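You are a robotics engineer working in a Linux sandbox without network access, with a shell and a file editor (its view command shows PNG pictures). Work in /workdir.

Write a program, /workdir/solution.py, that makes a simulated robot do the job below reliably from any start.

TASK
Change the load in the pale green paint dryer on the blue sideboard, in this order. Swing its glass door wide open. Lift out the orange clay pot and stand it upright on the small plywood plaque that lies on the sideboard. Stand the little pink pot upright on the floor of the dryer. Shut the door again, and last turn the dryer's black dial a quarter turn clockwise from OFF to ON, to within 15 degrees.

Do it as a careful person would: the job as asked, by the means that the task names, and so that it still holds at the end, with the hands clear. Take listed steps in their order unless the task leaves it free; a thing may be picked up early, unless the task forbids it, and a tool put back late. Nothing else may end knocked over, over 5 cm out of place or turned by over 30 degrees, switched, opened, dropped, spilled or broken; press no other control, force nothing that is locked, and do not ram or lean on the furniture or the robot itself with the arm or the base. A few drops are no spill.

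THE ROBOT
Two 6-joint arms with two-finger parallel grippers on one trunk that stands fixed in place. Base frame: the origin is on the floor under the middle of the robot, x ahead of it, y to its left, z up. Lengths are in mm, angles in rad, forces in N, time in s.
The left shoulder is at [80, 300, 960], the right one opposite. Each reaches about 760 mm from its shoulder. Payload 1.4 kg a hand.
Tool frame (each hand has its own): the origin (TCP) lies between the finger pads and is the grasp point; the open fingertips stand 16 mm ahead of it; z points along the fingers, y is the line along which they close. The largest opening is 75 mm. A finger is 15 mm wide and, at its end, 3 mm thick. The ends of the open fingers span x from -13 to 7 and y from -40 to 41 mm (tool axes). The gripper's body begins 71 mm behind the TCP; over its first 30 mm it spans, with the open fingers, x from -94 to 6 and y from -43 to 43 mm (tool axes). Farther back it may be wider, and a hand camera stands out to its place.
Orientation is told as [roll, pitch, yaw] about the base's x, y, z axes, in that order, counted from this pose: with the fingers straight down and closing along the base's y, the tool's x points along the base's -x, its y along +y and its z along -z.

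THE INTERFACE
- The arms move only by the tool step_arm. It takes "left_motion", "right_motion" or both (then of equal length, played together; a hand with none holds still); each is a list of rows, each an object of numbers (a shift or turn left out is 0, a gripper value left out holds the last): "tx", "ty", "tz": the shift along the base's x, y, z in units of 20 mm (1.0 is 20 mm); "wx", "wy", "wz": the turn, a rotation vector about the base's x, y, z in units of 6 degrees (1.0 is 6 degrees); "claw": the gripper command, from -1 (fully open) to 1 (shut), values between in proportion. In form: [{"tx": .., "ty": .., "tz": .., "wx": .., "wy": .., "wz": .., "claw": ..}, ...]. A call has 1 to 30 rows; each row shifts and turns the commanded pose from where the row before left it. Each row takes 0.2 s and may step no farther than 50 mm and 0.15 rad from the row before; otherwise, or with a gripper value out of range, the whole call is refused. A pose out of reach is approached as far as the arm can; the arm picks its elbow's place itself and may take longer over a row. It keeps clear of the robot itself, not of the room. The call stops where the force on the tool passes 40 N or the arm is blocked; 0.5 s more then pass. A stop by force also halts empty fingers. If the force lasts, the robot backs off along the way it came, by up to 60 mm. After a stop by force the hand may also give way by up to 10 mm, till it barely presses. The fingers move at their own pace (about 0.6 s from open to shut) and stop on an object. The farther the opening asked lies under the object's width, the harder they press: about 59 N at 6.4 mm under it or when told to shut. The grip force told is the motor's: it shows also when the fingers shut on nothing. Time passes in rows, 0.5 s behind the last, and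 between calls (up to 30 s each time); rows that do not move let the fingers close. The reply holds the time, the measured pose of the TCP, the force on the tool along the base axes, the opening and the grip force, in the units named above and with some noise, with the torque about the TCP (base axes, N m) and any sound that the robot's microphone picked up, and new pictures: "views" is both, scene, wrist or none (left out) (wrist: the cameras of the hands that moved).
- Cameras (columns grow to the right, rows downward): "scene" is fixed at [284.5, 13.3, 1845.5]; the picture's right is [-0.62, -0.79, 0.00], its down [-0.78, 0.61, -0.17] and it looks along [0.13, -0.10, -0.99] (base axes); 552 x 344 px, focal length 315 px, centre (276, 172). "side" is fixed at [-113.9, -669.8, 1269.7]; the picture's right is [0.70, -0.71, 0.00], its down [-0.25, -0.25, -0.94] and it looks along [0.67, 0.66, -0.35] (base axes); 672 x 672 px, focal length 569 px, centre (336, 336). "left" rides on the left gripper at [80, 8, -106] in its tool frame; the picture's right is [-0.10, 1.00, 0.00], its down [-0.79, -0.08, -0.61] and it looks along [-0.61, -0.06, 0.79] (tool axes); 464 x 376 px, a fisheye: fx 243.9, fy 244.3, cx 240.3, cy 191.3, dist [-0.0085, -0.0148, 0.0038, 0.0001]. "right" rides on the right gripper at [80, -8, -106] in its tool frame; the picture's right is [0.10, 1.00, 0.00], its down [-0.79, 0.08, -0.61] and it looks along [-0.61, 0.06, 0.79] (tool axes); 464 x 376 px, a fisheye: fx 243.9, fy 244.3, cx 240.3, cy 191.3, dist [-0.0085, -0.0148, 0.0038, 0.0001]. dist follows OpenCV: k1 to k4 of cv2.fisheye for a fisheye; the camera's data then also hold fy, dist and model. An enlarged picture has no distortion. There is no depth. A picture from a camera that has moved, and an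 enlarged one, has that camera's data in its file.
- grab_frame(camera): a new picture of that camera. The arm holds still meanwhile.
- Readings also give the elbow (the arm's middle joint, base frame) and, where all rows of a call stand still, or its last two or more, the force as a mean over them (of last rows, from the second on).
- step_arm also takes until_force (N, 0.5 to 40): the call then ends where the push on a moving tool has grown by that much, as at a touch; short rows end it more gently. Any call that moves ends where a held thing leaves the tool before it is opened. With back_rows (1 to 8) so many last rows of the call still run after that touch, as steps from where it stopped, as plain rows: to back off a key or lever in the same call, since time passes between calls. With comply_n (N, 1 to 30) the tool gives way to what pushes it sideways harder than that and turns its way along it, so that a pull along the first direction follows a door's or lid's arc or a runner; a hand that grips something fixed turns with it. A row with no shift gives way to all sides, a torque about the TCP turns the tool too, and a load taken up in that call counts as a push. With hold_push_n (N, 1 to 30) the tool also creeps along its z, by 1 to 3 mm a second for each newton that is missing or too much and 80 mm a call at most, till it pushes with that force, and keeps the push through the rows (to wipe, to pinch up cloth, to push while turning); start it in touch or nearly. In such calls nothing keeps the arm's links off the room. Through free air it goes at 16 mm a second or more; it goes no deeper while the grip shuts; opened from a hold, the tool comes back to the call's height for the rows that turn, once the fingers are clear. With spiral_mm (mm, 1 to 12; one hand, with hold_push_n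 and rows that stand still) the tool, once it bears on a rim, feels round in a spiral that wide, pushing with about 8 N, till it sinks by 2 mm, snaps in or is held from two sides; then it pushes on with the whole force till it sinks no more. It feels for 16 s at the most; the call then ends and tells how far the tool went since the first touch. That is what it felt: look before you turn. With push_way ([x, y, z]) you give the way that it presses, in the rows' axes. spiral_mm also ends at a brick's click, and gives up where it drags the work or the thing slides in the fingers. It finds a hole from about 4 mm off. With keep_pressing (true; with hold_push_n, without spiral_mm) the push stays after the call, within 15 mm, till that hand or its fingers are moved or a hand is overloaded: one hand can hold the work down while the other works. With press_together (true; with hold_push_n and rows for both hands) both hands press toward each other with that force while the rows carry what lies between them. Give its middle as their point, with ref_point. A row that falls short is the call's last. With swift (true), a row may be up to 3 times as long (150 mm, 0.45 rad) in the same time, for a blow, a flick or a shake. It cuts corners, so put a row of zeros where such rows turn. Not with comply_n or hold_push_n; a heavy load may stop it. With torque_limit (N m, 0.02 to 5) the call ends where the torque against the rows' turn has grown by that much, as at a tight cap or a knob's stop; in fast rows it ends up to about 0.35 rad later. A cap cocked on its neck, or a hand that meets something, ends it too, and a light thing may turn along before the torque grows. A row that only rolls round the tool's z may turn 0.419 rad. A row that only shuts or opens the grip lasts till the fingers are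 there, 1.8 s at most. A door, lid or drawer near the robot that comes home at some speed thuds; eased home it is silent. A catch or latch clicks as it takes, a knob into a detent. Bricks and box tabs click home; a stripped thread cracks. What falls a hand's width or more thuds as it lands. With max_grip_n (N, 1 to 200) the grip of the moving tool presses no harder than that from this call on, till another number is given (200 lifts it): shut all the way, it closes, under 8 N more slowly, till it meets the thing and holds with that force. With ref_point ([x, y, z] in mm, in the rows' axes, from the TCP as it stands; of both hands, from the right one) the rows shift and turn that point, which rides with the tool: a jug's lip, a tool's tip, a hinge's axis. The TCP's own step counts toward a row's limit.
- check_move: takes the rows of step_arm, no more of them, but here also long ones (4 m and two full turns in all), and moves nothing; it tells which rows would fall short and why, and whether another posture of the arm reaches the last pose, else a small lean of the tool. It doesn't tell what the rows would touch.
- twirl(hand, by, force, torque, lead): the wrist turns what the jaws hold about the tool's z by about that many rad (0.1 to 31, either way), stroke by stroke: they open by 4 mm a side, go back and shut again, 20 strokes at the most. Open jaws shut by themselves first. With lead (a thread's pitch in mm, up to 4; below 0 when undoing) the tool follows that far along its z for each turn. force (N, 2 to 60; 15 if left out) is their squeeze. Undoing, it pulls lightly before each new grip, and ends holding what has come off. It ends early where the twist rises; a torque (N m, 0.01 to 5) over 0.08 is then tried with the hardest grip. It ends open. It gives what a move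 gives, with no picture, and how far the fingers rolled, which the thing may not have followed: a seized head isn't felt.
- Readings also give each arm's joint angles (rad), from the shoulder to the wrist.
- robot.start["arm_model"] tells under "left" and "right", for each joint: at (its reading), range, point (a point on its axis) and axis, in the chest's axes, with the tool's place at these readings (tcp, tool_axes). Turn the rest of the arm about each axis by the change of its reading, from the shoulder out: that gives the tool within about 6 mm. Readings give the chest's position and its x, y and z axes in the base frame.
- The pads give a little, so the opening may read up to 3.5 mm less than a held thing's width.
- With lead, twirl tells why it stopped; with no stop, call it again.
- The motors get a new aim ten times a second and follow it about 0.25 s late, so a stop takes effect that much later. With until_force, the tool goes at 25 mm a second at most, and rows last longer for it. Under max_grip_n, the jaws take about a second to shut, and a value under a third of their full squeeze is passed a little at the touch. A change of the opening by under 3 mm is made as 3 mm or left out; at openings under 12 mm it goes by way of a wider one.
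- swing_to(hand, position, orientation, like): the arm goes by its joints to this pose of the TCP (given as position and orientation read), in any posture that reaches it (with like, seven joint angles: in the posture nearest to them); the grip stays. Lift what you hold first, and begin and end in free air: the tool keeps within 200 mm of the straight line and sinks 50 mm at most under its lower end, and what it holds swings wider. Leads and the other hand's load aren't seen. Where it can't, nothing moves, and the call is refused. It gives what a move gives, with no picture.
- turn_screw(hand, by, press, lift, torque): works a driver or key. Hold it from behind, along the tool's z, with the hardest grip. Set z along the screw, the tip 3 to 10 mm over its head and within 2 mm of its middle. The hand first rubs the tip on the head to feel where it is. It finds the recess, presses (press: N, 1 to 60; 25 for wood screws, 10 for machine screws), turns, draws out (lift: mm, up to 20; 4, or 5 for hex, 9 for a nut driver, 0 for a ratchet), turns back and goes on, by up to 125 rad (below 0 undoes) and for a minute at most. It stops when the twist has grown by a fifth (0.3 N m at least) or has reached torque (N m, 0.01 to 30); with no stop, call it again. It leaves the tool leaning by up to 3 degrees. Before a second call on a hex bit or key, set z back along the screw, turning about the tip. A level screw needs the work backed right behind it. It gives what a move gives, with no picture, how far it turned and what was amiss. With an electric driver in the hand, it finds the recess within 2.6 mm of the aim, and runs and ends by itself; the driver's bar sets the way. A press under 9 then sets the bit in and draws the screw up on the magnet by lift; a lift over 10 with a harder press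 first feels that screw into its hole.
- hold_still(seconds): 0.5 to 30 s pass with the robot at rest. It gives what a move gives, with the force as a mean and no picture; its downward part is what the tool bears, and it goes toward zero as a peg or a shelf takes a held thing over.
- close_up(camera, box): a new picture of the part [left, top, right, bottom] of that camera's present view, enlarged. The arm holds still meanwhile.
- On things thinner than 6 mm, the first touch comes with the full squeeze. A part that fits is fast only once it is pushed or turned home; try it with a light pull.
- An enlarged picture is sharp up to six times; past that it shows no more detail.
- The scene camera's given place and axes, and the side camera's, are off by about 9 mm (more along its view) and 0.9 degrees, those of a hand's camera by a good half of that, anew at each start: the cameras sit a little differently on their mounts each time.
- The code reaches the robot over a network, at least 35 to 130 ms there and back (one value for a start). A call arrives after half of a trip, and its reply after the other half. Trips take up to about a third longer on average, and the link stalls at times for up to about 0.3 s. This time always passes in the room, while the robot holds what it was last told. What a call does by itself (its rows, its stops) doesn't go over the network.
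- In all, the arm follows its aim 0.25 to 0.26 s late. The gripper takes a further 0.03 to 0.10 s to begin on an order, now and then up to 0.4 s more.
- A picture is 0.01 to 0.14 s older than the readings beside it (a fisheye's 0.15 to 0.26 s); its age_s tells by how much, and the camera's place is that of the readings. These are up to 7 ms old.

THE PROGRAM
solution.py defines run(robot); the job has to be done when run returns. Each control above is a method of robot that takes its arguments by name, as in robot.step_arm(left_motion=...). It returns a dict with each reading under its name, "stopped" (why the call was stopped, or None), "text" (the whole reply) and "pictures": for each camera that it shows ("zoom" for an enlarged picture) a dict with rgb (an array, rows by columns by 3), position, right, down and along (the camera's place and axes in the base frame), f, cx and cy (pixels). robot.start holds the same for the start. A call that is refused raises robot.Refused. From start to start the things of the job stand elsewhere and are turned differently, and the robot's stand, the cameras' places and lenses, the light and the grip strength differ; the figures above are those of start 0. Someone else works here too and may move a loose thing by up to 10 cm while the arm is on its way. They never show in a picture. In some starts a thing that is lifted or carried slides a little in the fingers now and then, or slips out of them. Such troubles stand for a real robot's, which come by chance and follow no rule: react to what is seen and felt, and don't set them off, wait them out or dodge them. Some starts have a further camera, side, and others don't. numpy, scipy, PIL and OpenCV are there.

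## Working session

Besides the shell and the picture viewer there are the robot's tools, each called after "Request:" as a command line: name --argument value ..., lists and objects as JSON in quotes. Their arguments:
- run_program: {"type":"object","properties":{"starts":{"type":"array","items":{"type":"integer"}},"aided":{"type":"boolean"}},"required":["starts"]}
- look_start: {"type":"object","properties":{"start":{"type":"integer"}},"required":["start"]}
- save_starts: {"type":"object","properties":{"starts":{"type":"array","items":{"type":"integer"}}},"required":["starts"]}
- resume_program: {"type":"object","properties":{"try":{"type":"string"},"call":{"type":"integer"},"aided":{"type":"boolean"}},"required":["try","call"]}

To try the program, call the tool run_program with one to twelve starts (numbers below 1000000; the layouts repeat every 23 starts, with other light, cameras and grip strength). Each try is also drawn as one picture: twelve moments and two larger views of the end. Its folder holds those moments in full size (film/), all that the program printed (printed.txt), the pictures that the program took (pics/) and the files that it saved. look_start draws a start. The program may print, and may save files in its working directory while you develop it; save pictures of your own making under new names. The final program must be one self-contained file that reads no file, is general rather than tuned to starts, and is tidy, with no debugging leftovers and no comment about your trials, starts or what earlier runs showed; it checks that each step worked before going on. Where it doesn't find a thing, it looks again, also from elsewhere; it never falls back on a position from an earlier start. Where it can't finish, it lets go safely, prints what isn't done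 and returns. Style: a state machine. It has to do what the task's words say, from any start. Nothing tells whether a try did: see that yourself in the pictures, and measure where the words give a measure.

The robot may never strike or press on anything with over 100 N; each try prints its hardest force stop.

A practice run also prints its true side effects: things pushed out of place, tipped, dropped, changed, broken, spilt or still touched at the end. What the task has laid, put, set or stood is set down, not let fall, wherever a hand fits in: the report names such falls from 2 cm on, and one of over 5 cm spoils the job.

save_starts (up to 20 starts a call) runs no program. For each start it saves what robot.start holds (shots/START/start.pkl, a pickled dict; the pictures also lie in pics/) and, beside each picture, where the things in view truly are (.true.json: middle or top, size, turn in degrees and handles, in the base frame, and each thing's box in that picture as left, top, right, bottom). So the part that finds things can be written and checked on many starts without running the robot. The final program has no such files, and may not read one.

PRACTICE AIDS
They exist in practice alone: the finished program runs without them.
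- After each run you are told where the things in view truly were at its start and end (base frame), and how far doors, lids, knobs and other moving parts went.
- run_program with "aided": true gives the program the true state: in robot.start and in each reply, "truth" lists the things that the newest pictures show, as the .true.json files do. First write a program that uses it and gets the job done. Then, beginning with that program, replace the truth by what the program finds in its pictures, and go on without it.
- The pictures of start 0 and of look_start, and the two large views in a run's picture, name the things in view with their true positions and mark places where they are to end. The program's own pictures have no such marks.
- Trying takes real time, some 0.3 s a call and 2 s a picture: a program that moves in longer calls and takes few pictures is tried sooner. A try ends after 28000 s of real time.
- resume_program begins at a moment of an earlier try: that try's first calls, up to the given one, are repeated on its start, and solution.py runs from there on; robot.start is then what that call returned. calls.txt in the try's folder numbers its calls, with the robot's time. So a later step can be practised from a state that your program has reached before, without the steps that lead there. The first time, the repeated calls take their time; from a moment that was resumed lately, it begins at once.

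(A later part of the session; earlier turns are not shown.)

Request:
run_program --starts '[0,1,2,3,4,5,6,7,8,9,10,11]' --aided true

```text
start 0: the program ran to its end; ended at 30 s after 10 calls; force stops 0; side effects: none; picture: runs/006_start0/film.png
truly, at the start (base frame, mm): dryer door middle [632.0, 4.0, 906.0], turned to 0.0 degrees (shut 0.0, open 110.0); spare clay pot middle [690.0, 0.0, 848.0], turned 90.0 degrees; spare plaque middle [584.0, -412.0, 803.0], turned -54.0 degrees; painted mini pot middle [608.0, -244.0, 820.0], turned 17.0 degrees; dryer dial middle [631.0, -130.0, 880.0], turned to 0.0 degrees (shut 0.0, open 90.0)
truly, at the end (base frame, mm): dryer door middle [632.0, 4.0, 906.0], turned to 0.0 degrees (shut 0.0, open 110.0); spare clay pot middle [690.0, 0.0, 848.0], turned 90.0 degrees; spare plaque middle [584.0, -412.0, 803.0], turned -54.0 degrees; painted mini pot middle [608.0, -244.0, 820.0], turned 17.0 degrees; dryer dial middle [631.0, -130.0, 880.0], turned to 0.0 degrees (shut 0.0, open 90.0); paint dryer middle [726.0, -26.0, 902.0], turned -90.0 degrees; dryer fan middle [803.0, 5.0, 910.0], turned to 0.0 degrees (shut 0.0, open 360.0); lamp tray middle [727.0, -430.0, 821.0], slid to 0.0 (shut 0.0, open 115.0); UV resin lamp middle [760.0, -430.0, 850.0], turned -90.0 degrees; paint dryer cord middle [925.0, -174.0, 826.0]; lamp start key middle [730.0, -480.0, 902.0], slid to -0.0 (shut 0.0, open 3.0); paint dryer plug middle [985.0, -200.0, 940.0], turned -90.0 degrees
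truly, parts that move: dryer door turns from 0 (shut) to 110 (open) degrees: 0 at the start, 0 to 0 on the way, 0 at the end; dryer dial turns from 0 (shut) to 90 (open) degrees: 0 at the start, 0 to 0 on the way, 0 at the end; dryer fan turns from 0 (shut) to 360 (open) degrees: 0 at the start, 0 to 0 on the way, 0 at the end; lamp tray slides from 0 (shut) to 115 (open) mm: 0 at the start, 0 to 0 on the way, 0 at the end; lamp start key slides from 0 (shut) to 3 (open) mm: -0 at the start, -0 to -0 on the way, -0 at the end; top sideboard drawer slides from 0 (shut) to 348 (open) mm: 0 at the start, 0 to 0 on the way, 0 at the end; kitchen scale tare button slides from 0 (shut) to 2 (open) mm: -0 at the start, -0 to -0 on the way, -0 at the end

start 1: the program ran to its end; ended at 29 s after 10 calls; force stops 0; side effects: none; picture: runs/006_start1/film.png
truly, at the start (base frame, mm): dryer door middle [582.0, 104.0, 906.0], turned to 0.0 degrees (shut 0.0, open 110.0); spare clay pot middle [640.0, 100.0, 848.0], turned 90.0 degrees; spare plaque middle [549.0, -364.0, 803.0], turned 60.0 degrees; painted mini pot middle [583.0, -175.0, 820.0], turned -158.0 degrees; paint dryer top [660.0, 105.0, 820.0], turned 90.0 degrees; dryer dial middle [581.0, -30.0, 880.0], turned to 0.0 degrees (shut 0.0, open 90.0)
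truly, at the end (base frame, mm): dryer door middle [582.0, 104.0, 906.0], turned to 0.0 degrees (shut 0.0, open 110.0); spare clay pot middle [640.0, 100.0, 848.0], turned 90.0 degrees; spare plaque middle [549.0, -364.0, 803.0], turned 60.0 degrees; painted mini pot middle [583.0, -175.0, 820.0], turned -158.0 degrees; paint dryer top [660.0, 105.0, 820.0], turned 90.0 degrees; dryer dial middle [581.0, -30.0, 880.0], turned to 0.0 degrees (shut 0.0, open 90.0); paint dryer middle [675.0, 74.0, 902.0], turned -90.0 degrees; dryer fan middle [753.0, 105.0, 910.0], turned to 0.0 degrees (shut 0.0, open 360.0); lamp tray middle [677.0, -330.0, 821.0], slid to 0.0 (shut 0.0, open 115.0); UV resin lamp middle [710.0, -330.0, 850.0], turned -90.0 degrees; paint dryer cord middle [875.0, -74.0, 826.0]; lamp start key middle [680.0, -380.0, 902.0], slid to -0.0 (shut 0.0, open 3.0); paint dryer plug middle [935.0, -100.0, 940.0], turned -90.0 degrees
truly, parts that move: dryer door turns from 0 (shut) to 110 (open) degrees: 0 at the start, 0 to 0 on the way, 0 at the end; dryer dial turns from 0 (shut) to 90 (open) degrees: 0 at the start, 0 to 0 on the way, 0 at the end; lamp start key slides from 0 (shut) to 3 (open) mm: -0 at the start, -0 to -0 on the way, -0 at the end; lamp tray slides from 0 (shut) to 115 (open) mm: 0 at the start, 0 to 0 on the way, 0 at the end; dryer fan turns from 0 (shut) to 360 (open) degrees: 0 at the start, 0 to 0 on the way, 0 at the end; kitchen scale tare button slides from 0 (shut) to 2 (open) mm: -0 at the start, -0 to -0 on the way, -0 at the end; top sideboard drawer slides from 0 (shut) to 348 (open) mm: 0 at the start, 0 to 0 on the way, 0 at the end

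start 2: the program ran to its end; ended at 31 s after 10 calls; force stops 0; side effects: none; picture: runs/006_start2/film.png
truly, at the start (base frame, mm): dryer door middle [632.0, 104.0, 906.0], turned to 0.0 degrees (shut 0.0, open 110.0); spare clay pot middle [690.0, 100.0, 848.0], turned 90.0 degrees; spare plaque middle [592.0, -402.0, 803.0], turned 117.0 degrees; painted mini pot middle [715.0, -142.0, 820.0], turned -127.0 degrees; paint dryer top [710.0, 105.0, 820.0], turned 90.0 degrees; dryer dial middle [631.0, -30.0, 880.0], turned to 0.0 degrees (shut 0.0, open 90.0); lamp tray middle [727.0, -330.0, 821.0], slid to 0.0 (shut 0.0, open 115.0); lamp start key middle [730.0, -380.0, 902.0], slid to -0.0 (shut 0.0, open 3.0); UV resin lamp middle [760.0, -330.0, 850.0], turned -90.0 degrees; kitchen scale tare button middle [584.0, -675.0, 819.0], slid to -0.0 (shut 0.0, open 2.0); top sideboard drawer middle [698.0, -450.0, 628.0], slid to 0.0 (shut 0.0, open 348.0); kitchen scale middle [670.0, -620.0, 809.0], turned -90.0 degrees
truly, at the end (base frame, mm): dryer door middle [632.0, 104.0, 906.0], turned to 0.0 degrees (shut 0.0, open 110.0); spare clay pot middle [690.0, 100.0, 848.0], turned 90.0 degrees; spare plaque middle [592.0, -402.0, 803.0], turned 117.0 degrees; painted mini pot middle [715.0, -142.0, 820.0], turned -127.0 degrees; paint dryer top [710.0, 105.0, 820.0], turned 90.0 degrees; dryer dial middle [631.0, -30.0, 880.0], turned to 0.0 degrees (shut 0.0, open 90.0); paint dryer middle [725.0, 74.0, 902.0], turned -90.0 degrees; dryer fan middle [803.0, 105.0, 910.0], turned to 0.0 degrees (shut 0.0, open 360.0); lamp tray middle [727.0, -330.0, 821.0], slid to 0.0 (shut 0.0, open 115.0); UV resin lamp middle [760.0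, -330.0, 850.0], turned -90.0 degrees; paint dryer cord middle [925.0, -74.0, 826.0]; lamp start key middle [730.0, -380.0, 902.0], slid to -0.0 (shut 0.0, open 3.0); paint dryer plug middle [985.0, -100.0, 940.0], turned -90.0 degrees
truly, parts that move: dryer door turns from 0 (shut) to 110 (open) degrees: 0 at the start, 0 to 0 on the way, 0 at the end; dryer dial turns from 0 (shut) to 90 (open) degrees: 0 at the start, 0 to 0 on the way, 0 at the end; lamp tray slides from 0 (shut) to 115 (open) mm: 0 at the start, 0 to 0 on the way, 0 at the end; lamp start key slides from 0 (shut) to 3 (open) mm: -0 at the start, -0 to -0 on the way, -0 at the end; kitchen scale tare button slides from 0 (shut) to 2 (open) mm: -0 at the start, -0 to -0 on the way, -0 at the end; top sideboard drawer slides from 0 (shut) to 348 (open) mm: 0 at the start, 0 to 0 on the way, 0 at the end; dryer fan turns from 0 (shut) to 360 (open) degrees: 0 at the start, 0 to 0 on the way, 0 at the end

start 3: the program ran to its end; ended at 31 s after 10 calls; force stops 0; side effects: none; picture: runs/006_start3/film.png
truly, at the start (base frame, mm): dryer door middle [632.0, 4.0, 906.0], turned to 0.0 degrees (shut 0.0, open 110.0); spare clay pot middle [690.0, 0.0, 848.0], turned 90.0 degrees; spare plaque middle [584.0, -489.0, 803.0], turned 13.0 degrees; painted mini pot middle [628.0, -282.0, 820.0], turned 143.0 degrees; dryer dial middle [631.0, -130.0, 880.0], turned to 0.0 degrees (shut 0.0, open 90.0)
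truly, at the end (base frame, mm): dryer door middle [632.0, 4.0, 906.0], turned to 0.0 degrees (shut 0.0, open 110.0); spare clay pot middle [690.0, 0.0, 848.0], turned 90.0 degrees; spare plaque middle [584.0, -489.0, 803.0], turned 13.0 degrees; painted mini pot middle [628.0, -282.0, 820.0], turned 143.0 degrees; dryer dial middle [631.0, -130.0, 880.0], turned to 0.0 degrees (shut 0.0, open 90.0); paint dryer middle [725.0, -26.0, 902.0], turned -90.0 degrees; dryer fan middle [803.0, 5.0, 910.0], turned to 0.0 degrees (shut 0.0, open 360.0); lamp tray middle [727.0, -430.0, 821.0], slid to 0.0 (shut 0.0, open 115.0); UV resin lamp middle [760.0, -430.0, 850.0], turned -90.0 degrees; paint dryer cord middle [925.0, -174.0, 826.0]; lamp start key middle [730.0, -480.0, 902.0], slid to -0.0 (shut 0.0, open 3.0); paint dryer plug middle [985.0, -200.0, 940.0], turned -90.0 degrees
truly, parts that move: dryer door turns from 0 (shut) to 110 (open) degrees: 0 at the start, 0 to 0 on the way, 0 at the end; dryer dial turns from 0 (shut) to 90 (open) degrees: 0 at the start, 0 to 0 on the way, 0 at the end; dryer fan turns from 0 (shut) to 360 (open) degrees: 0 at the start, 0 to 0 on the way, 0 at the end; lamp tray slides from 0 (shut) to 115 (open) mm: 0 at the start, 0 to 0 on the way, 0 at the end; lamp start key slides from 0 (shut) to 3 (open) mm: -0 at the start, -0 to -0 on the way, -0 at the end; top sideboard drawer slides from 0 (shut) to 348 (open) mm: 0 at the start, 0 to 0 on the way, 0 at the end; kitchen scale tare button slides from 0 (shut) to 2 (open) mm: -0 at the start, -0 to -0 on the way, -0 at the end

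start 4: the program ran to its end; ended at 30 s after 10 calls; force stops 0; side effects: none; picture: runs/006_start4/film.png
truly, at the start (base frame, mm): dryer door middle [632.0, 4.0, 906.0], turned to 0.0 degrees (shut 0.0, open 110.0); spare clay pot middle [690.0, 0.0, 848.0], turned 90.0 degrees; spare plaque middle [617.0, -436.0, 803.0], turned 60.0 degrees; painted mini pot middle [617.0, -229.0, 820.0], turned 70.0 degrees; paint dryer top [710.0, 5.0, 820.0], turned 90.0 degrees; dryer dial middle [631.0, -130.0, 880.0], turned to 0.0 degrees (shut 0.0, open 90.0)
truly, at the end (base frame, mm): dryer door middle [632.0, 4.0, 906.0], turned to 0.0 degrees (shut 0.0, open 110.0); spare clay pot middle [690.0, 0.0, 848.0], turned 90.0 degrees; spare plaque middle [617.0, -436.0, 803.0], turned 60.0 degrees; painted mini pot middle [617.0, -229.0, 820.0], turned 70.0 degrees; paint dryer top [710.0, 5.0, 820.0], turned 90.0 degrees; dryer dial middle [631.0, -130.0, 880.0], turned to 0.0 degrees (shut 0.0, open 90.0); paint dryer middle [726.0, -26.0, 902.0], turned -90.0 degrees; dryer fan middle [803.0, 5.0, 910.0], turned to 0.0 degrees (shut 0.0, open 360.0); lamp tray middle [727.0, -430.0, 821.0], slid to 0.0 (shut 0.0, open 115.0); UV resin lamp middle [760.0, -430.0, 850.0], turned -90.0 degrees; paint dryer cord middle [925.0, -174.0, 826.0]; lamp start key middle [730.0, -480.0, 902.0], slid to -0.0 (shut 0.0, open 3.0); paint dryer plug middle [985.0, -200.0, 940.0], turned -90.0 degrees
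truly, parts that move: dryer door turns from 0 (shut) to 110 (open) degrees: 0 at the start, 0 to 0 on the way, 0 at the end; dryer dial turns from 0 (shut) to 90 (open) degrees: 0 at the start, 0 to 0 on the way, 0 at the end; dryer fan turns from 0 (shut) to 360 (open) degrees: 0 at the start, 0 to 0 on the way, 0 at the end; lamp tray slides from 0 (shut) to 115 (open) mm: 0 at the start, 0 to 0 on the way, 0 at the end; lamp start key slides from 0 (shut) to 3 (open) mm: -0 at the start, -0 to -0 on the way, -0 at the end; top sideboard drawer slides from 0 (shut) to 348 (open) mm: 0 at the start, 0 to 0 on the way, 0 at the end; kitchen scale tare button slides from 0 (shut) to 2 (open) mm: -0 at the start, -0 to -0 on the way, -0 at the end

start 5: the program ran to its end; ended at 30 s after 10 calls; force stops 0; side effects: none; picture: runs/006_start5/film.png
truly, at the start (base frame, mm): dryer door middle [632.0, 54.0, 906.0], turned to 0.0 degrees (shut 0.0, open 110.0); spare clay pot middle [690.0, 50.0, 848.0], turned 90.0 degrees; spare plaque middle [608.0, -329.0, 803.0], turned 101.0 degrees; painted mini pot middle [731.0, -181.0, 820.0], turned -154.0 degrees; paint dryer top [710.0, 55.0, 820.0], turned 90.0 degrees; dryer dial middle [631.0, -80.0, 880.0], turned to 0.0 degrees (shut 0.0, open 90.0)
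truly, at the end (base frame, mm): dryer door middle [632.0, 54.0, 906.0], turned to 0.0 degrees (shut 0.0, open 110.0); spare clay pot middle [690.0, 50.0, 848.0], turned 90.0 degrees; spare plaque middle [608.0, -329.0, 803.0], turned 101.0 degrees; painted mini pot middle [731.0, -181.0, 820.0], turned -154.0 degrees; dryer dial middle [631.0, -80.0, 880.0], turned to 0.0 degrees (shut 0.0, open 90.0); paint dryer middle [725.0, 24.0, 902.0], turned -90.0 degrees; dryer fan middle [803.0, 55.0, 910.0], turned to 0.0 degrees (shut 0.0, open 360.0); lamp tray middle [727.0, -380.0, 821.0], slid to 0.0 (shut 0.0, open 115.0); UV resin lamp middle [760.0, -380.0, 850.0], turned -90.0 degrees; paint dryer cord middle [925.0, -124.0, 826.0]; lamp start key middle [730.0, -430.0, 902.0], slid to -0.0 (shut 0.0, open 3.0); paint dryer plug middle [985.0, -150.0, 940.0], turned -90.0 degrees
truly, parts that move: dryer door turns from 0 (shut) to 110 (open) degrees: 0 at the start, 0 to 0 on the way, 0 at the end; dryer dial turns from 0 (shut) to 90 (open) degrees: 0 at the start, 0 to 0 on the way, 0 at the end; dryer fan turns from 0 (shut) to 360 (open) degrees: 0 at the start, 0 to 0 on the way, 0 at the end; lamp tray slides from 0 (shut) to 115 (open) mm: 0 at the start, 0 to 0 on the way, 0 at the end; lamp start key slides from 0 (shut) to 3 (open) mm: -0 at the start, -0 to -0 on the way, -0 at the end; top sideboard drawer slides from 0 (shut) to 348 (open) mm: 0 at the start, 0 to 0 on the way, 0 at the end; kitchen scale tare button slides from 0 (shut) to 2 (open) mm: -0 at the start, -0 to -0 on the way, -0 at the end

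start 6: the program ran to its end; ended at 31 s after 10 calls; force stops 0; side effects: none; picture: runs/006_start6/film.png
truly, at the start (base frame, mm): dryer door middle [632.0, 54.0, 906.0], turned to 0.0 degrees (shut 0.0, open 110.0); spare clay pot middle [690.0, 50.0, 848.0], turned 90.0 degrees; spare plaque middle [617.0, -381.0, 803.0], turned -38.0 degrees; painted mini pot middle [675.0, -198.0, 820.0], turned 9.0 degrees; paint dryer top [710.0, 55.0, 820.0], turned 90.0 degrees; dryer dial middle [631.0, -80.0, 880.0], turned to 0.0 degrees (shut 0.0, open 90.0)
truly, at the end (base frame, mm): dryer door middle [632.0, 54.0, 906.0], turned to 0.0 degrees (shut 0.0, open 110.0); spare clay pot middle [690.0, 50.0, 848.0], turned 90.0 degrees; spare plaque middle [617.0, -381.0, 803.0], turned -38.0 degrees; painted mini pot middle [675.0, -198.0, 820.0], turned 9.0 degrees; paint dryer top [710.0, 55.0, 820.0], turned 90.0 degrees; dryer dial middle [631.0, -80.0, 880.0], turned to 0.0 degrees (shut 0.0, open 90.0); paint dryer middle [725.0, 24.0, 902.0], turned -90.0 degrees; dryer fan middle [803.0, 55.0, 910.0], turned to 0.0 degrees (shut 0.0, open 360.0); lamp tray middle [727.0, -380.0, 821.0], slid to 0.0 (shut 0.0, open 115.0); UV resin lamp middle [760.0, -380.0, 850.0], turned -90.0 degrees; paint dryer cord middle [925.0, -124.0, 826.0]; lamp start key middle [730.0, -430.0, 902.0], slid to -0.0 (shut 0.0, open 3.0); paint dryer plug middle [985.0, -150.0, 940.0], turned -90.0 degrees
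truly, parts that move: dryer door turns from 0 (shut) to 110 (open) degrees: 0 at the start, 0 to 0 on the way, 0 at the end; dryer dial turns from 0 (shut) to 90 (open) degrees: 0 at the start, 0 to 0 on the way, 0 at the end; dryer fan turns from 0 (shut) to 360 (open) degrees: 0 at the start, 0 to 0 on the way, 0 at the end; lamp tray slides from 0 (shut) to 115 (open) mm: 0 at the start, 0 to 0 on the way, 0 at the end; lamp start key slides from 0 (shut) to 3 (open) mm: -0 at the start, -0 to -0 on the way, -0 at the end; top sideboard drawer slides from 0 (shut) to 348 (open) mm: 0 at the start, 0 to 0 on the way, 0 at the end; kitchen scale tare button slides from 0 (shut) to 2 (open) mm: -0 at the start, -0 to -0 on the way, -0 at the end

start 7: the program ran to its end; ended at 29 s after 10 calls; force stops 0; side effects: none; picture: runs/006_start7/film.png
truly, at the start (base frame, mm): dryer door middle [632.0, 54.0, 906.0], turned to 0.0 degrees (shut 0.0, open 110.0); spare clay pot middle [690.0, 50.0, 848.0], turned 90.0 degrees; spare plaque middle [574.0, -340.0, 803.0], turned 102.0 degrees; painted mini pot middle [572.0, -230.0, 820.0], turned 29.0 degrees; paint dryer top [710.0, 55.0, 820.0], turned 90.0 degrees; dryer dial middle [631.0, -80.0, 880.0], turned to 0.0 degrees (shut 0.0, open 90.0)
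truly, at the end (base frame, mm): dryer door middle [632.0, 54.0, 906.0], turned to 0.0 degrees (shut 0.0, open 110.0); spare clay pot middle [690.0, 50.0, 848.0], turned 90.0 degrees; spare plaque middle [574.0, -340.0, 803.0], turned 102.0 degrees; painted mini pot middle [572.0, -230.0, 820.0], turned 29.0 degrees; dryer dial middle [631.0, -80.0, 880.0], turned to 0.0 degrees (shut 0.0, open 90.0); paint dryer middle [725.0, 24.0, 902.0], turned -90.0 degrees; dryer fan middle [803.0, 55.0, 910.0], turned to 0.0 degrees (shut 0.0, open 360.0); lamp tray middle [727.0, -380.0, 821.0], slid to 0.0 (shut 0.0, open 115.0); UV resin lamp middle [760.0, -380.0, 850.0], turned -90.0 degrees; paint dryer cord middle [925.0, -124.0, 826.0]; lamp start key middle [730.0, -430.0, 902.0], slid to -0.0 (shut 0.0, open 3.0); paint dryer plug middle [985.0, -150.0, 940.0], turned -90.0 degrees
truly, parts that move: dryer door turns from 0 (shut) to 110 (open) degrees: 0 at the start, 0 to 0 on the way, 0 at the end; dryer dial turns from 0 (shut) to 90 (open) degrees: 0 at the start, 0 to 0 on the way, 0 at the end; dryer fan turns from 0 (shut) to 360 (open) degrees: 0 at the start, 0 to 0 on the way, 0 at the end; lamp tray slides from 0 (shut) to 115 (open) mm: 0 at the start, 0 to 0 on the way, 0 at the end; left sideboard door turns from 0 (shut) to 108 (open) degrees: 0 at the start, 0 to 0 on the way, 0 at the end; lamp start key slides from 0 (shut) to 3 (open) mm: -0 at the start, -0 to -0 on the way, -0 at the end; top sideboard drawer slides from 0 (shut) to 348 (open) mm: 0 at the start, 0 to 0 on the way, 0 at the end; kitchen scale tare button slides from 0 (shut) to 2 (open) mm: -0 at the start, -0 to -0 on the way, -0 at the end

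start 8: the program ran to its end; ended at 31 s after 10 calls; force stops 0; side effects: none; picture: runs/006_start8/film.png
truly, at the start (base frame, mm): dryer door middle [632.0, 54.0, 906.0], turned to 0.0 degrees (shut 0.0, open 110.0); spare clay pot middle [690.0, 50.0, 848.0], turned 90.0 degrees; spare plaque middle [573.0, -440.0, 803.0], turned 9.0 degrees; painted mini pot middle [677.0, -195.0, 820.0], turned 173.0 degrees; dryer dial middle [631.0, -80.0, 880.0], turned to 0.0 degrees (shut 0.0, open 90.0)
truly, at the end (base frame, mm): dryer door middle [632.0, 54.0, 906.0], turned to 0.0 degrees (shut 0.0, open 110.0); spare clay pot middle [690.0, 50.0, 848.0], turned 90.0 degrees; spare plaque middle [573.0, -440.0, 803.0], turned 9.0 degrees; painted mini pot middle [677.0, -195.0, 820.0], turned 173.0 degrees; dryer dial middle [631.0, -80.0, 880.0], turned to 0.0 degrees (shut 0.0, open 90.0); paint dryer middle [725.0, 24.0, 902.0], turned -90.0 degrees; dryer fan middle [803.0, 55.0, 910.0], turned to 0.0 degrees (shut 0.0, open 360.0); lamp tray middle [727.0, -380.0, 821.0], slid to 0.0 (shut 0.0, open 115.0); UV resin lamp middle [760.0, -380.0, 850.0], turned -90.0 degrees; paint dryer cord middle [925.0, -124.0, 826.0]; lamp start key middle [730.0, -430.0, 902.0], slid to -0.0 (shut 0.0, open 3.0); paint dryer plug middle [985.0, -150.0, 940.0], turned -90.0 degrees
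truly, parts that move: dryer door turns from 0 (shut) to 110 (open) degrees: 0 at the start, 0 to 0 on the way, 0 at the end; dryer dial turns from 0 (shut) to 90 (open) degrees: 0 at the start, 0 to 0 on the way, 0 at the end; dryer fan turns from 0 (shut) to 360 (open) degrees: 0 at the start, 0 to 0 on the way, 0 at the end; lamp tray slides from 0 (shut) to 115 (open) mm: 0 at the start, 0 to 0 on the way, 0 at the end; left sideboard door turns from 0 (shut) to 108 (open) degrees: 0 at the start, 0 to 0 on the way, 0 at the end; lamp start key slides from 0 (shut) to 3 (open) mm: -0 at the start, -0 to -0 on the way, -0 at the end; top sideboard drawer slides from 0 (shut) to 348 (open) mm: 0 at the start, 0 to 0 on the way, 0 at the end; kitchen scale tare button slides from 0 (shut) to 2 (open) mm: -0 at the start, -0 to -0 on the way, -0 at the end

start 9: the program ran to its end; ended at 29 s after 10 calls; force stops 0; side effects: none; picture: runs/006_start9/film.png
truly, at the start (base frame, mm): dryer door middle [582.0, 104.0, 906.0], turned to 0.0 degrees (shut 0.0, open 110.0); spare clay pot middle [640.0, 100.0, 848.0], turned 90.0 degrees; spare plaque middle [526.0, -357.0, 803.0], turned -160.0 degrees; painted mini pot middle [523.0, -161.0, 820.0], turned 79.0 degrees; dryer dial middle [581.0, -30.0, 880.0], turned to 0.0 degrees (shut 0.0, open 90.0)
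truly, at the end (base frame, mm): dryer door middle [582.0, 104.0, 906.0], turned to 0.0 degrees (shut 0.0, open 110.0); spare clay pot middle [640.0, 100.0, 848.0], turned 90.0 degrees; spare plaque middle [526.0, -357.0, 803.0], turned -160.0 degrees; painted mini pot middle [523.0, -161.0, 820.0], turned 79.0 degrees; dryer dial middle [581.0, -30.0, 880.0], turned to 0.0 degrees (shut 0.0, open 90.0); paint dryer middle [675.0, 74.0, 902.0], turned -90.0 degrees; dryer fan middle [753.0, 105.0, 910.0], turned to 0.0 degrees (shut 0.0, open 360.0); lamp tray middle [677.0, -330.0, 821.0], slid to 0.0 (shut 0.0, open 115.0); UV resin lamp middle [710.0, -330.0, 850.0], turned -90.0 degrees; paint dryer cord middle [875.0, -74.0, 826.0]; lamp start key middle [680.0, -380.0, 902.0], slid to -0.0 (shut 0.0, open 3.0); paint dryer plug middle [935.0, -100.0, 940.0], turned -90.0 degrees
truly, parts that move: dryer door turns from 0 (shut) to 110 (open) degrees: 0 at the start, 0 to 0 on the way, 0 at the end; dryer dial turns from 0 (shut) to 90 (open) degrees: 0 at the start, 0 to 0 on the way, 0 at the end; lamp start key slides from 0 (shut) to 3 (open) mm: -0 at the start, -0 to -0 on the way, -0 at the end; lamp tray slides from 0 (shut) to 115 (open) mm: 0 at the start, 0 to 0 on the way, 0 at the end; dryer fan turns from 0 (shut) to 360 (open) degrees: 0 at the start, 0 to 0 on the way, 0 at the end; kitchen scale tare button slides from 0 (shut) to 2 (open) mm: -0 at the start, -0 to -0 on the way, -0 at the end; top sideboard drawer slides from 0 (shut) to 348 (open) mm: 0 at the start, 0 to 0 on the way, 0 at the end

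start 10: the program ran to its end; ended at 29 s after 10 calls; force stops 0; side effects: none; picture: runs/006_start10/film.png
truly, at the start (base frame, mm): dryer door middle [632.0, 54.0, 906.0], turned to 0.0 degrees (shut 0.0, open 110.0); spare clay pot middle [690.0, 50.0, 848.0], turned 90.0 degrees; spare plaque middle [604.0, -323.0, 803.0], turned 76.0 degrees; painted mini pot middle [573.0, -229.0, 820.0], turned -92.0 degrees; paint dryer top [710.0, 55.0, 820.0], turned 90.0 degrees; dryer dial middle [631.0, -80.0, 880.0], turned to 0.0 degrees (shut 0.0, open 90.0)
truly, at the end (base frame, mm): dryer door middle [632.0, 54.0, 906.0], turned to 0.0 degrees (shut 0.0, open 110.0); spare clay pot middle [690.0, 50.0, 848.0], turned 90.0 degrees; spare plaque middle [604.0, -323.0, 803.0], turned 76.0 degrees; painted mini pot middle [573.0, -229.0, 820.0], turned -92.0 degrees; paint dryer top [710.0, 55.0, 820.0], turned 90.0 degrees; dryer dial middle [631.0, -80.0, 880.0], turned to 0.0 degrees (shut 0.0, open 90.0); paint dryer middle [725.0, 24.0, 902.0], turned -90.0 degrees; dryer fan middle [803.0, 55.0, 910.0], turned to 0.0 degrees (shut 0.0, open 360.0); lamp tray middle [727.0, -380.0, 821.0], slid to 0.0 (shut 0.0, open 115.0); UV resin lamp middle [760.0, -380.0, 850.0], turned -90.0 degrees; paint dryer cord middle [925.0, -124.0, 826.0]; lamp start key middle [730.0, -430.0, 902.0], slid to -0.0 (shut 0.0, open 3.0); paint dryer plug middle [985.0, -150.0, 940.0], turned -90.0 degrees
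truly, parts that move: dryer door turns from 0 (shut) to 110 (open) degrees: 0 at the start, 0 to 0 on the way, 0 at the end; dryer dial turns from 0 (shut) to 90 (open) degrees: 0 at the start, 0 to 0 on the way, 0 at the end; dryer fan turns from 0 (shut) to 360 (open) degrees: 0 at the start, 0 to 0 on the way, 0 at the end; lamp tray slides from 0 (shut) to 115 (open) mm: 0 at the start, 0 to 0 on the way, 0 at the end; lamp start key slides from 0 (shut) to 3 (open) mm: -0 at the start, -0 to -0 on the way, -0 at the end; top sideboard drawer slides from 0 (shut) to 348 (open) mm: 0 at the start, 0 to 0 on the way, 0 at the end; kitchen scale tare button slides from 0 (shut) to 2 (open) mm: -0 at the start, -0 to -0 on the way, -0 at the end

start 11: the program ran to its end; ended at 29 s after 10 calls; force stops 0; side effects: none; picture: runs/006_start11/film.png
truly, at the start (base frame, mm): dryer door middle [582.0, 104.0, 906.0], turned to 0.0 degrees (shut 0.0, open 110.0); spare clay pot middle [640.0, 100.0, 848.0], turned 90.0 degrees; spare plaque middle [527.0, -233.0, 803.0], turned -165.0 degrees; painted mini pot middle [615.0, -117.0, 820.0], turned -87.0 degrees; paint dryer top [660.0, 105.0, 820.0], turned 90.0 degrees; dryer dial middle [581.0, -30.0, 880.0], turned to 0.0 degrees (shut 0.0, open 90.0)
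truly, at the end (base frame, mm): dryer door middle [582.0, 104.0, 906.0], turned to 0.0 degrees (shut 0.0, open 110.0); spare clay pot middle [640.0, 100.0, 848.0], turned 90.0 degrees; spare plaque middle [527.0, -233.0, 803.0], turned -165.0 degrees; painted mini pot middle [615.0, -117.0, 820.0], turned -87.0 degrees; paint dryer top [660.0, 105.0, 820.0], turned 90.0 degrees; dryer dial middle [581.0, -30.0, 880.0], turned to 0.0 degrees (shut 0.0, open 90.0); paint dryer middle [675.0, 74.0, 902.0], turned -90.0 degrees; dryer fan middle [753.0, 105.0, 910.0], turned to 0.0 degrees (shut 0.0, open 360.0); lamp tray middle [677.0, -330.0, 821.0], slid to 0.0 (shut 0.0, open 115.0); UV resin lamp middle [710.0, -330.0, 850.0], turned -90.0 degrees; paint dryer cord middle [875.0, -74.0, 826.0]; lamp start key middle [680.0, -380.0, 902.0], slid to -0.0 (shut 0.0, open 3.0); paint dryer plug middle [935.0, -100.0, 940.0], turned -90.0 degrees
truly, parts that move: dryer door turns from 0 (shut) to 110 (open) degrees: 0 at the start, 0 to 0 on the way, 0 at the end; dryer dial turns from 0 (shut) to 90 (open) degrees: 0 at the start, 0 to 0 on the way, 0 at the end; lamp start key slides from 0 (shut) to 3 (open) mm: -0 at the start, -0 to -0 on the way, -0 at the end; lamp tray slides from 0 (shut) to 115 (open) mm: 0 at the start, 0 to 0 on the way, 0 at the end; dryer fan turns from 0 (shut) to 360 (open) degrees: 0 at the start, 0 to 0 on the way, 0 at the end; kitchen scale tare button slides from 0 (shut) to 2 (open) mm: -0 at the start, -0 to -0 on the way, -0 at the end; top sideboard drawer slides from 0 (shut) to 348 (open) mm: 0 at the start, 0 to 0 on the way, 0 at the end
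```

```bash
cd /workdir && ls && ls dev runs && cat solution.py && cat dev/geo.py dev/mont.py dev/kin.py
```

```text
dev
pics
runs
shots
solution.py
start0
dev:
a.png
allr.pkl
allr2.pkl
b.png
ba.py
fit.py
geo.py
kin.py
lay.py
m0.png
m1.png
mont.py
par.pkl
t1.py
t2.py
t3.py
t4.py

runs:
003_start0
004_start0
005_start0
005_start1
005_start2
006_start0
006_start1
006_start10
006_start11
006_start2
006_start3
006_start4
006_start5
006_start6
006_start7
006_start8
006_start9
import numpy as np, pickle
from scipy.spatial.transform import Rotation as Rot
R0=np.diag([-1.,1,-1])
def pose(r,h): return np.array(r[h+'_position']), Rot.from_euler('xyz',r[h+'_orientation']).as_matrix()@R0
def aim(yaw,pitch,roll=0): return Rot.from_euler('ZYZ',[yaw,pitch-90,0],degrees=True).as_matrix()@R0@Rot.from_euler('z',roll,degrees=True).as_matrix()
def run(robot):
    out=[]
    cmd={h:pose(robot.start,h) for h in('left','right')}
    def go(tag,h,p,R,claw=None):
        p0,Ra=cmd[h]; d=np.array(p)-p0; w=Rot.from_matrix(R@Ra.T).as_rotvec()
        n=int(max(np.linalg.norm(d)/30,np.linalg.norm(w)/0.12))+1
        rows=[dict(tx=d[0]/n/20,ty=d[1]/n/20,tz=d[2]/n/20,wx=np.degrees(w[0])/n/6,wy=np.degrees(w[1])/n/6,wz=np.degrees(w[2])/n/6)]*n+[{}]*3
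        if claw is not None: rows[0]=dict(rows[0],claw=claw); rows+=[{}]*3
        r=robot.step_arm(**{h+'_motion':rows},views='wrist' if tag else 'none'); cmd[h]=(np.array(p,float),R)
        pp,RR=pose(r,h)
        if np.linalg.norm(pp-p)>10 or r['stopped']: print(tag,r['text'])
        if tag: out.append((tag,h,r))
    T={t['name']:t for t in robot.start['truth']}
    O=np.array(T['dryer dial']['pivot'])+[0,130,-80]
    out.append(('start',O,robot.start))
    go('survey','left',[330,220,1000],aim(-20,22)); go('survey','right',[330,-220,1000],aim(15,22))
    go('half','left',[330,220,1000],aim(-20,22),-0.1); go('half','right',[330,-220,1000],aim(15,22),-0.1)
    go('handle','left',O+[-110,-55,90],aim(-20,15),-0.2)
    go(None,'left',[330,220,1000],aim(-20,22))
    go('top','right',[450,-280,1000],aim(0,50),-1)
    for nm,tag in(('painted mini pot','pink'),('spare plaque','plaque')):
        c=np.array(T[nm]['centre']); a=np.arctan2(c[1]+300,c[0]-60); a=min(a,.15)
        go(tag,'right',[c[0]-90*np.cos(a),c[1]-90*np.sin(a),900],aim(np.degrees(a),42))
    go('dial','right',O+[-90,-130,85],aim(0,20),-0.2)
    pickle.dump(out,open('out.pkl','wb'))
import numpy as np, cv2, json, pickle
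from scipy.spatial.transform import Rotation as Rot
from scipy.optimize import least_squares
def load(path):
    c=json.load(open(path[:-4]+'.json'))
    for k in ('position','right','down','along'): c[k]=np.array(c[k],float)
    c['rgb']=cv2.imread(path)[...,::-1].copy()
    return c
def axes(c):
    R=np.array([c['right'],c['down'],c['along']]).T
    u,_,v=np.linalg.svd(R); return u@v
def proj_cam(c,X):
    X=np.atleast_2d(X)
    if c.get('model')=='fisheye':
        r=np.hypot(X[:,0],X[:,1])+1e-9; t=np.arctan2(r,X[:,2]); k=c['dist']
        d=t*(1+k[0]*t**2+k[1]*t**4+k[2]*t**6+k[3]*t**8)/r
        return np.c_[c['cx']+c['f']*d*X[:,0],c['cy']+c['fy']*d*X[:,1]]
    return np.c_[c['cx']+c['f']*X[:,0]/X[:,2],c['cy']+c['f']*X[:,1]/X[:,2]]
def proj(c,X,R=None,p=None):
    R=axes(c) if R is None else R; p=c['position'] if p is None else p
    return proj_cam(c,(np.atleast_2d(X)-p)@R)
def ray_cam(c,uv):
    uv=np.atleast_2d(uv).astype(float)
    x=(uv[:,0]-c['cx'])/c['f']; y=(uv[:,1]-c['cy'])/c.get('fy',c['f'])
    if c.get('model')=='fisheye':
        d=np.hypot(x,y)+1e-12; t=d.copy(); k=c['dist']
        for _ in range(12): t=d/(1+k[0]*t**2+k[1]*t**4+k[2]*t**6+k[3]*t**8)
        return np.c_[np.sin(t)*x/d,np.sin(t)*y/d,np.cos(t)]
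    v=np.c_[x,y,np.ones_like(x)]; return v/np.linalg.norm(v,axis=1)[:,None]
def rect(c,o,u,v,w,h,s,R=None,p=None):
    a,b=np.meshgrid((np.arange(int(w*s))+.5)/s,(np.arange(int(h*s))+.5)/s)
    X=np.array(o)+a[...,None]*np.array(u)+b[...,None]*np.array(v)
    uv=proj(c,X.reshape(-1,3),R,p).reshape(*a.shape,2).astype(np.float32)-0.5
    return cv2.remap(c['rgb'],uv[...,0],uv[...,1],cv2.INTER_CUBIC)
import sys,cv2,numpy as np
def mont(files,out,cols=3,size=None,rot=False,label=True):
    ims=[cv2.imread(f) if isinstance(f,str) else f for f in files]
    if size: ims=[cv2.resize(i,None,fx=size/max(i.shape[:2]),fy=size/max(i.shape[:2]),interpolation=cv2.INTER_CUBIC if size>max(i.shape[:2]) else cv2.INTER_AREA) for i in ims]
    H=max(i.shape[0] for i in ims);W=max(i.shape[1] for i in ims)
    rows=(len(ims)+cols-1)//cols
    M=np.zeros((rows*H,cols*W,3),np.uint8)
    for k,i in enumerate(ims):
        i=i.copy()
        if rot: i=i[::-1,::-1].copy()
        if label and isinstance(files[k],str): cv2.putText(i,files[k].split('/')[-1][:-4],(3,12),0,0.4,(0,255,255),1)
        M[k//cols*H:k//cols*H+i.shape[0],k%cols*W:k%cols*W+i.shape[1]]=i
    cv2.imwrite(out,M)
if __name__=='__main__':
    mont(sys.argv[4:],sys.argv[1],int(sys.argv[2]),int(sys.argv[3]) or None)
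from geo import *
IDX=[0,1,3,4,5,6]
def fk(m,q,chest=np.array([0,0,960.]),full=False):
    R=np.eye(3); p=np.zeros(3); ax=[];pts=[]
    for i in IDX:
        a=np.array(m['axis'][i]); a=a/np.linalg.norm(a); o=np.array(m['point'][i])
        ax.append(R@a); pts.append(R@o+p+chest)
        Q=Rot.from_rotvec(a*(q[i]-m['at'][i])).as_matrix()
        p=p+R@(o-Q@o); R=R@Q
    T=R@np.array(m['tool_axes']).T; t=R@np.array(m['tcp'])+p+chest
    return (T,t,np.array(ax),np.array(pts)) if full else (T,t)
```

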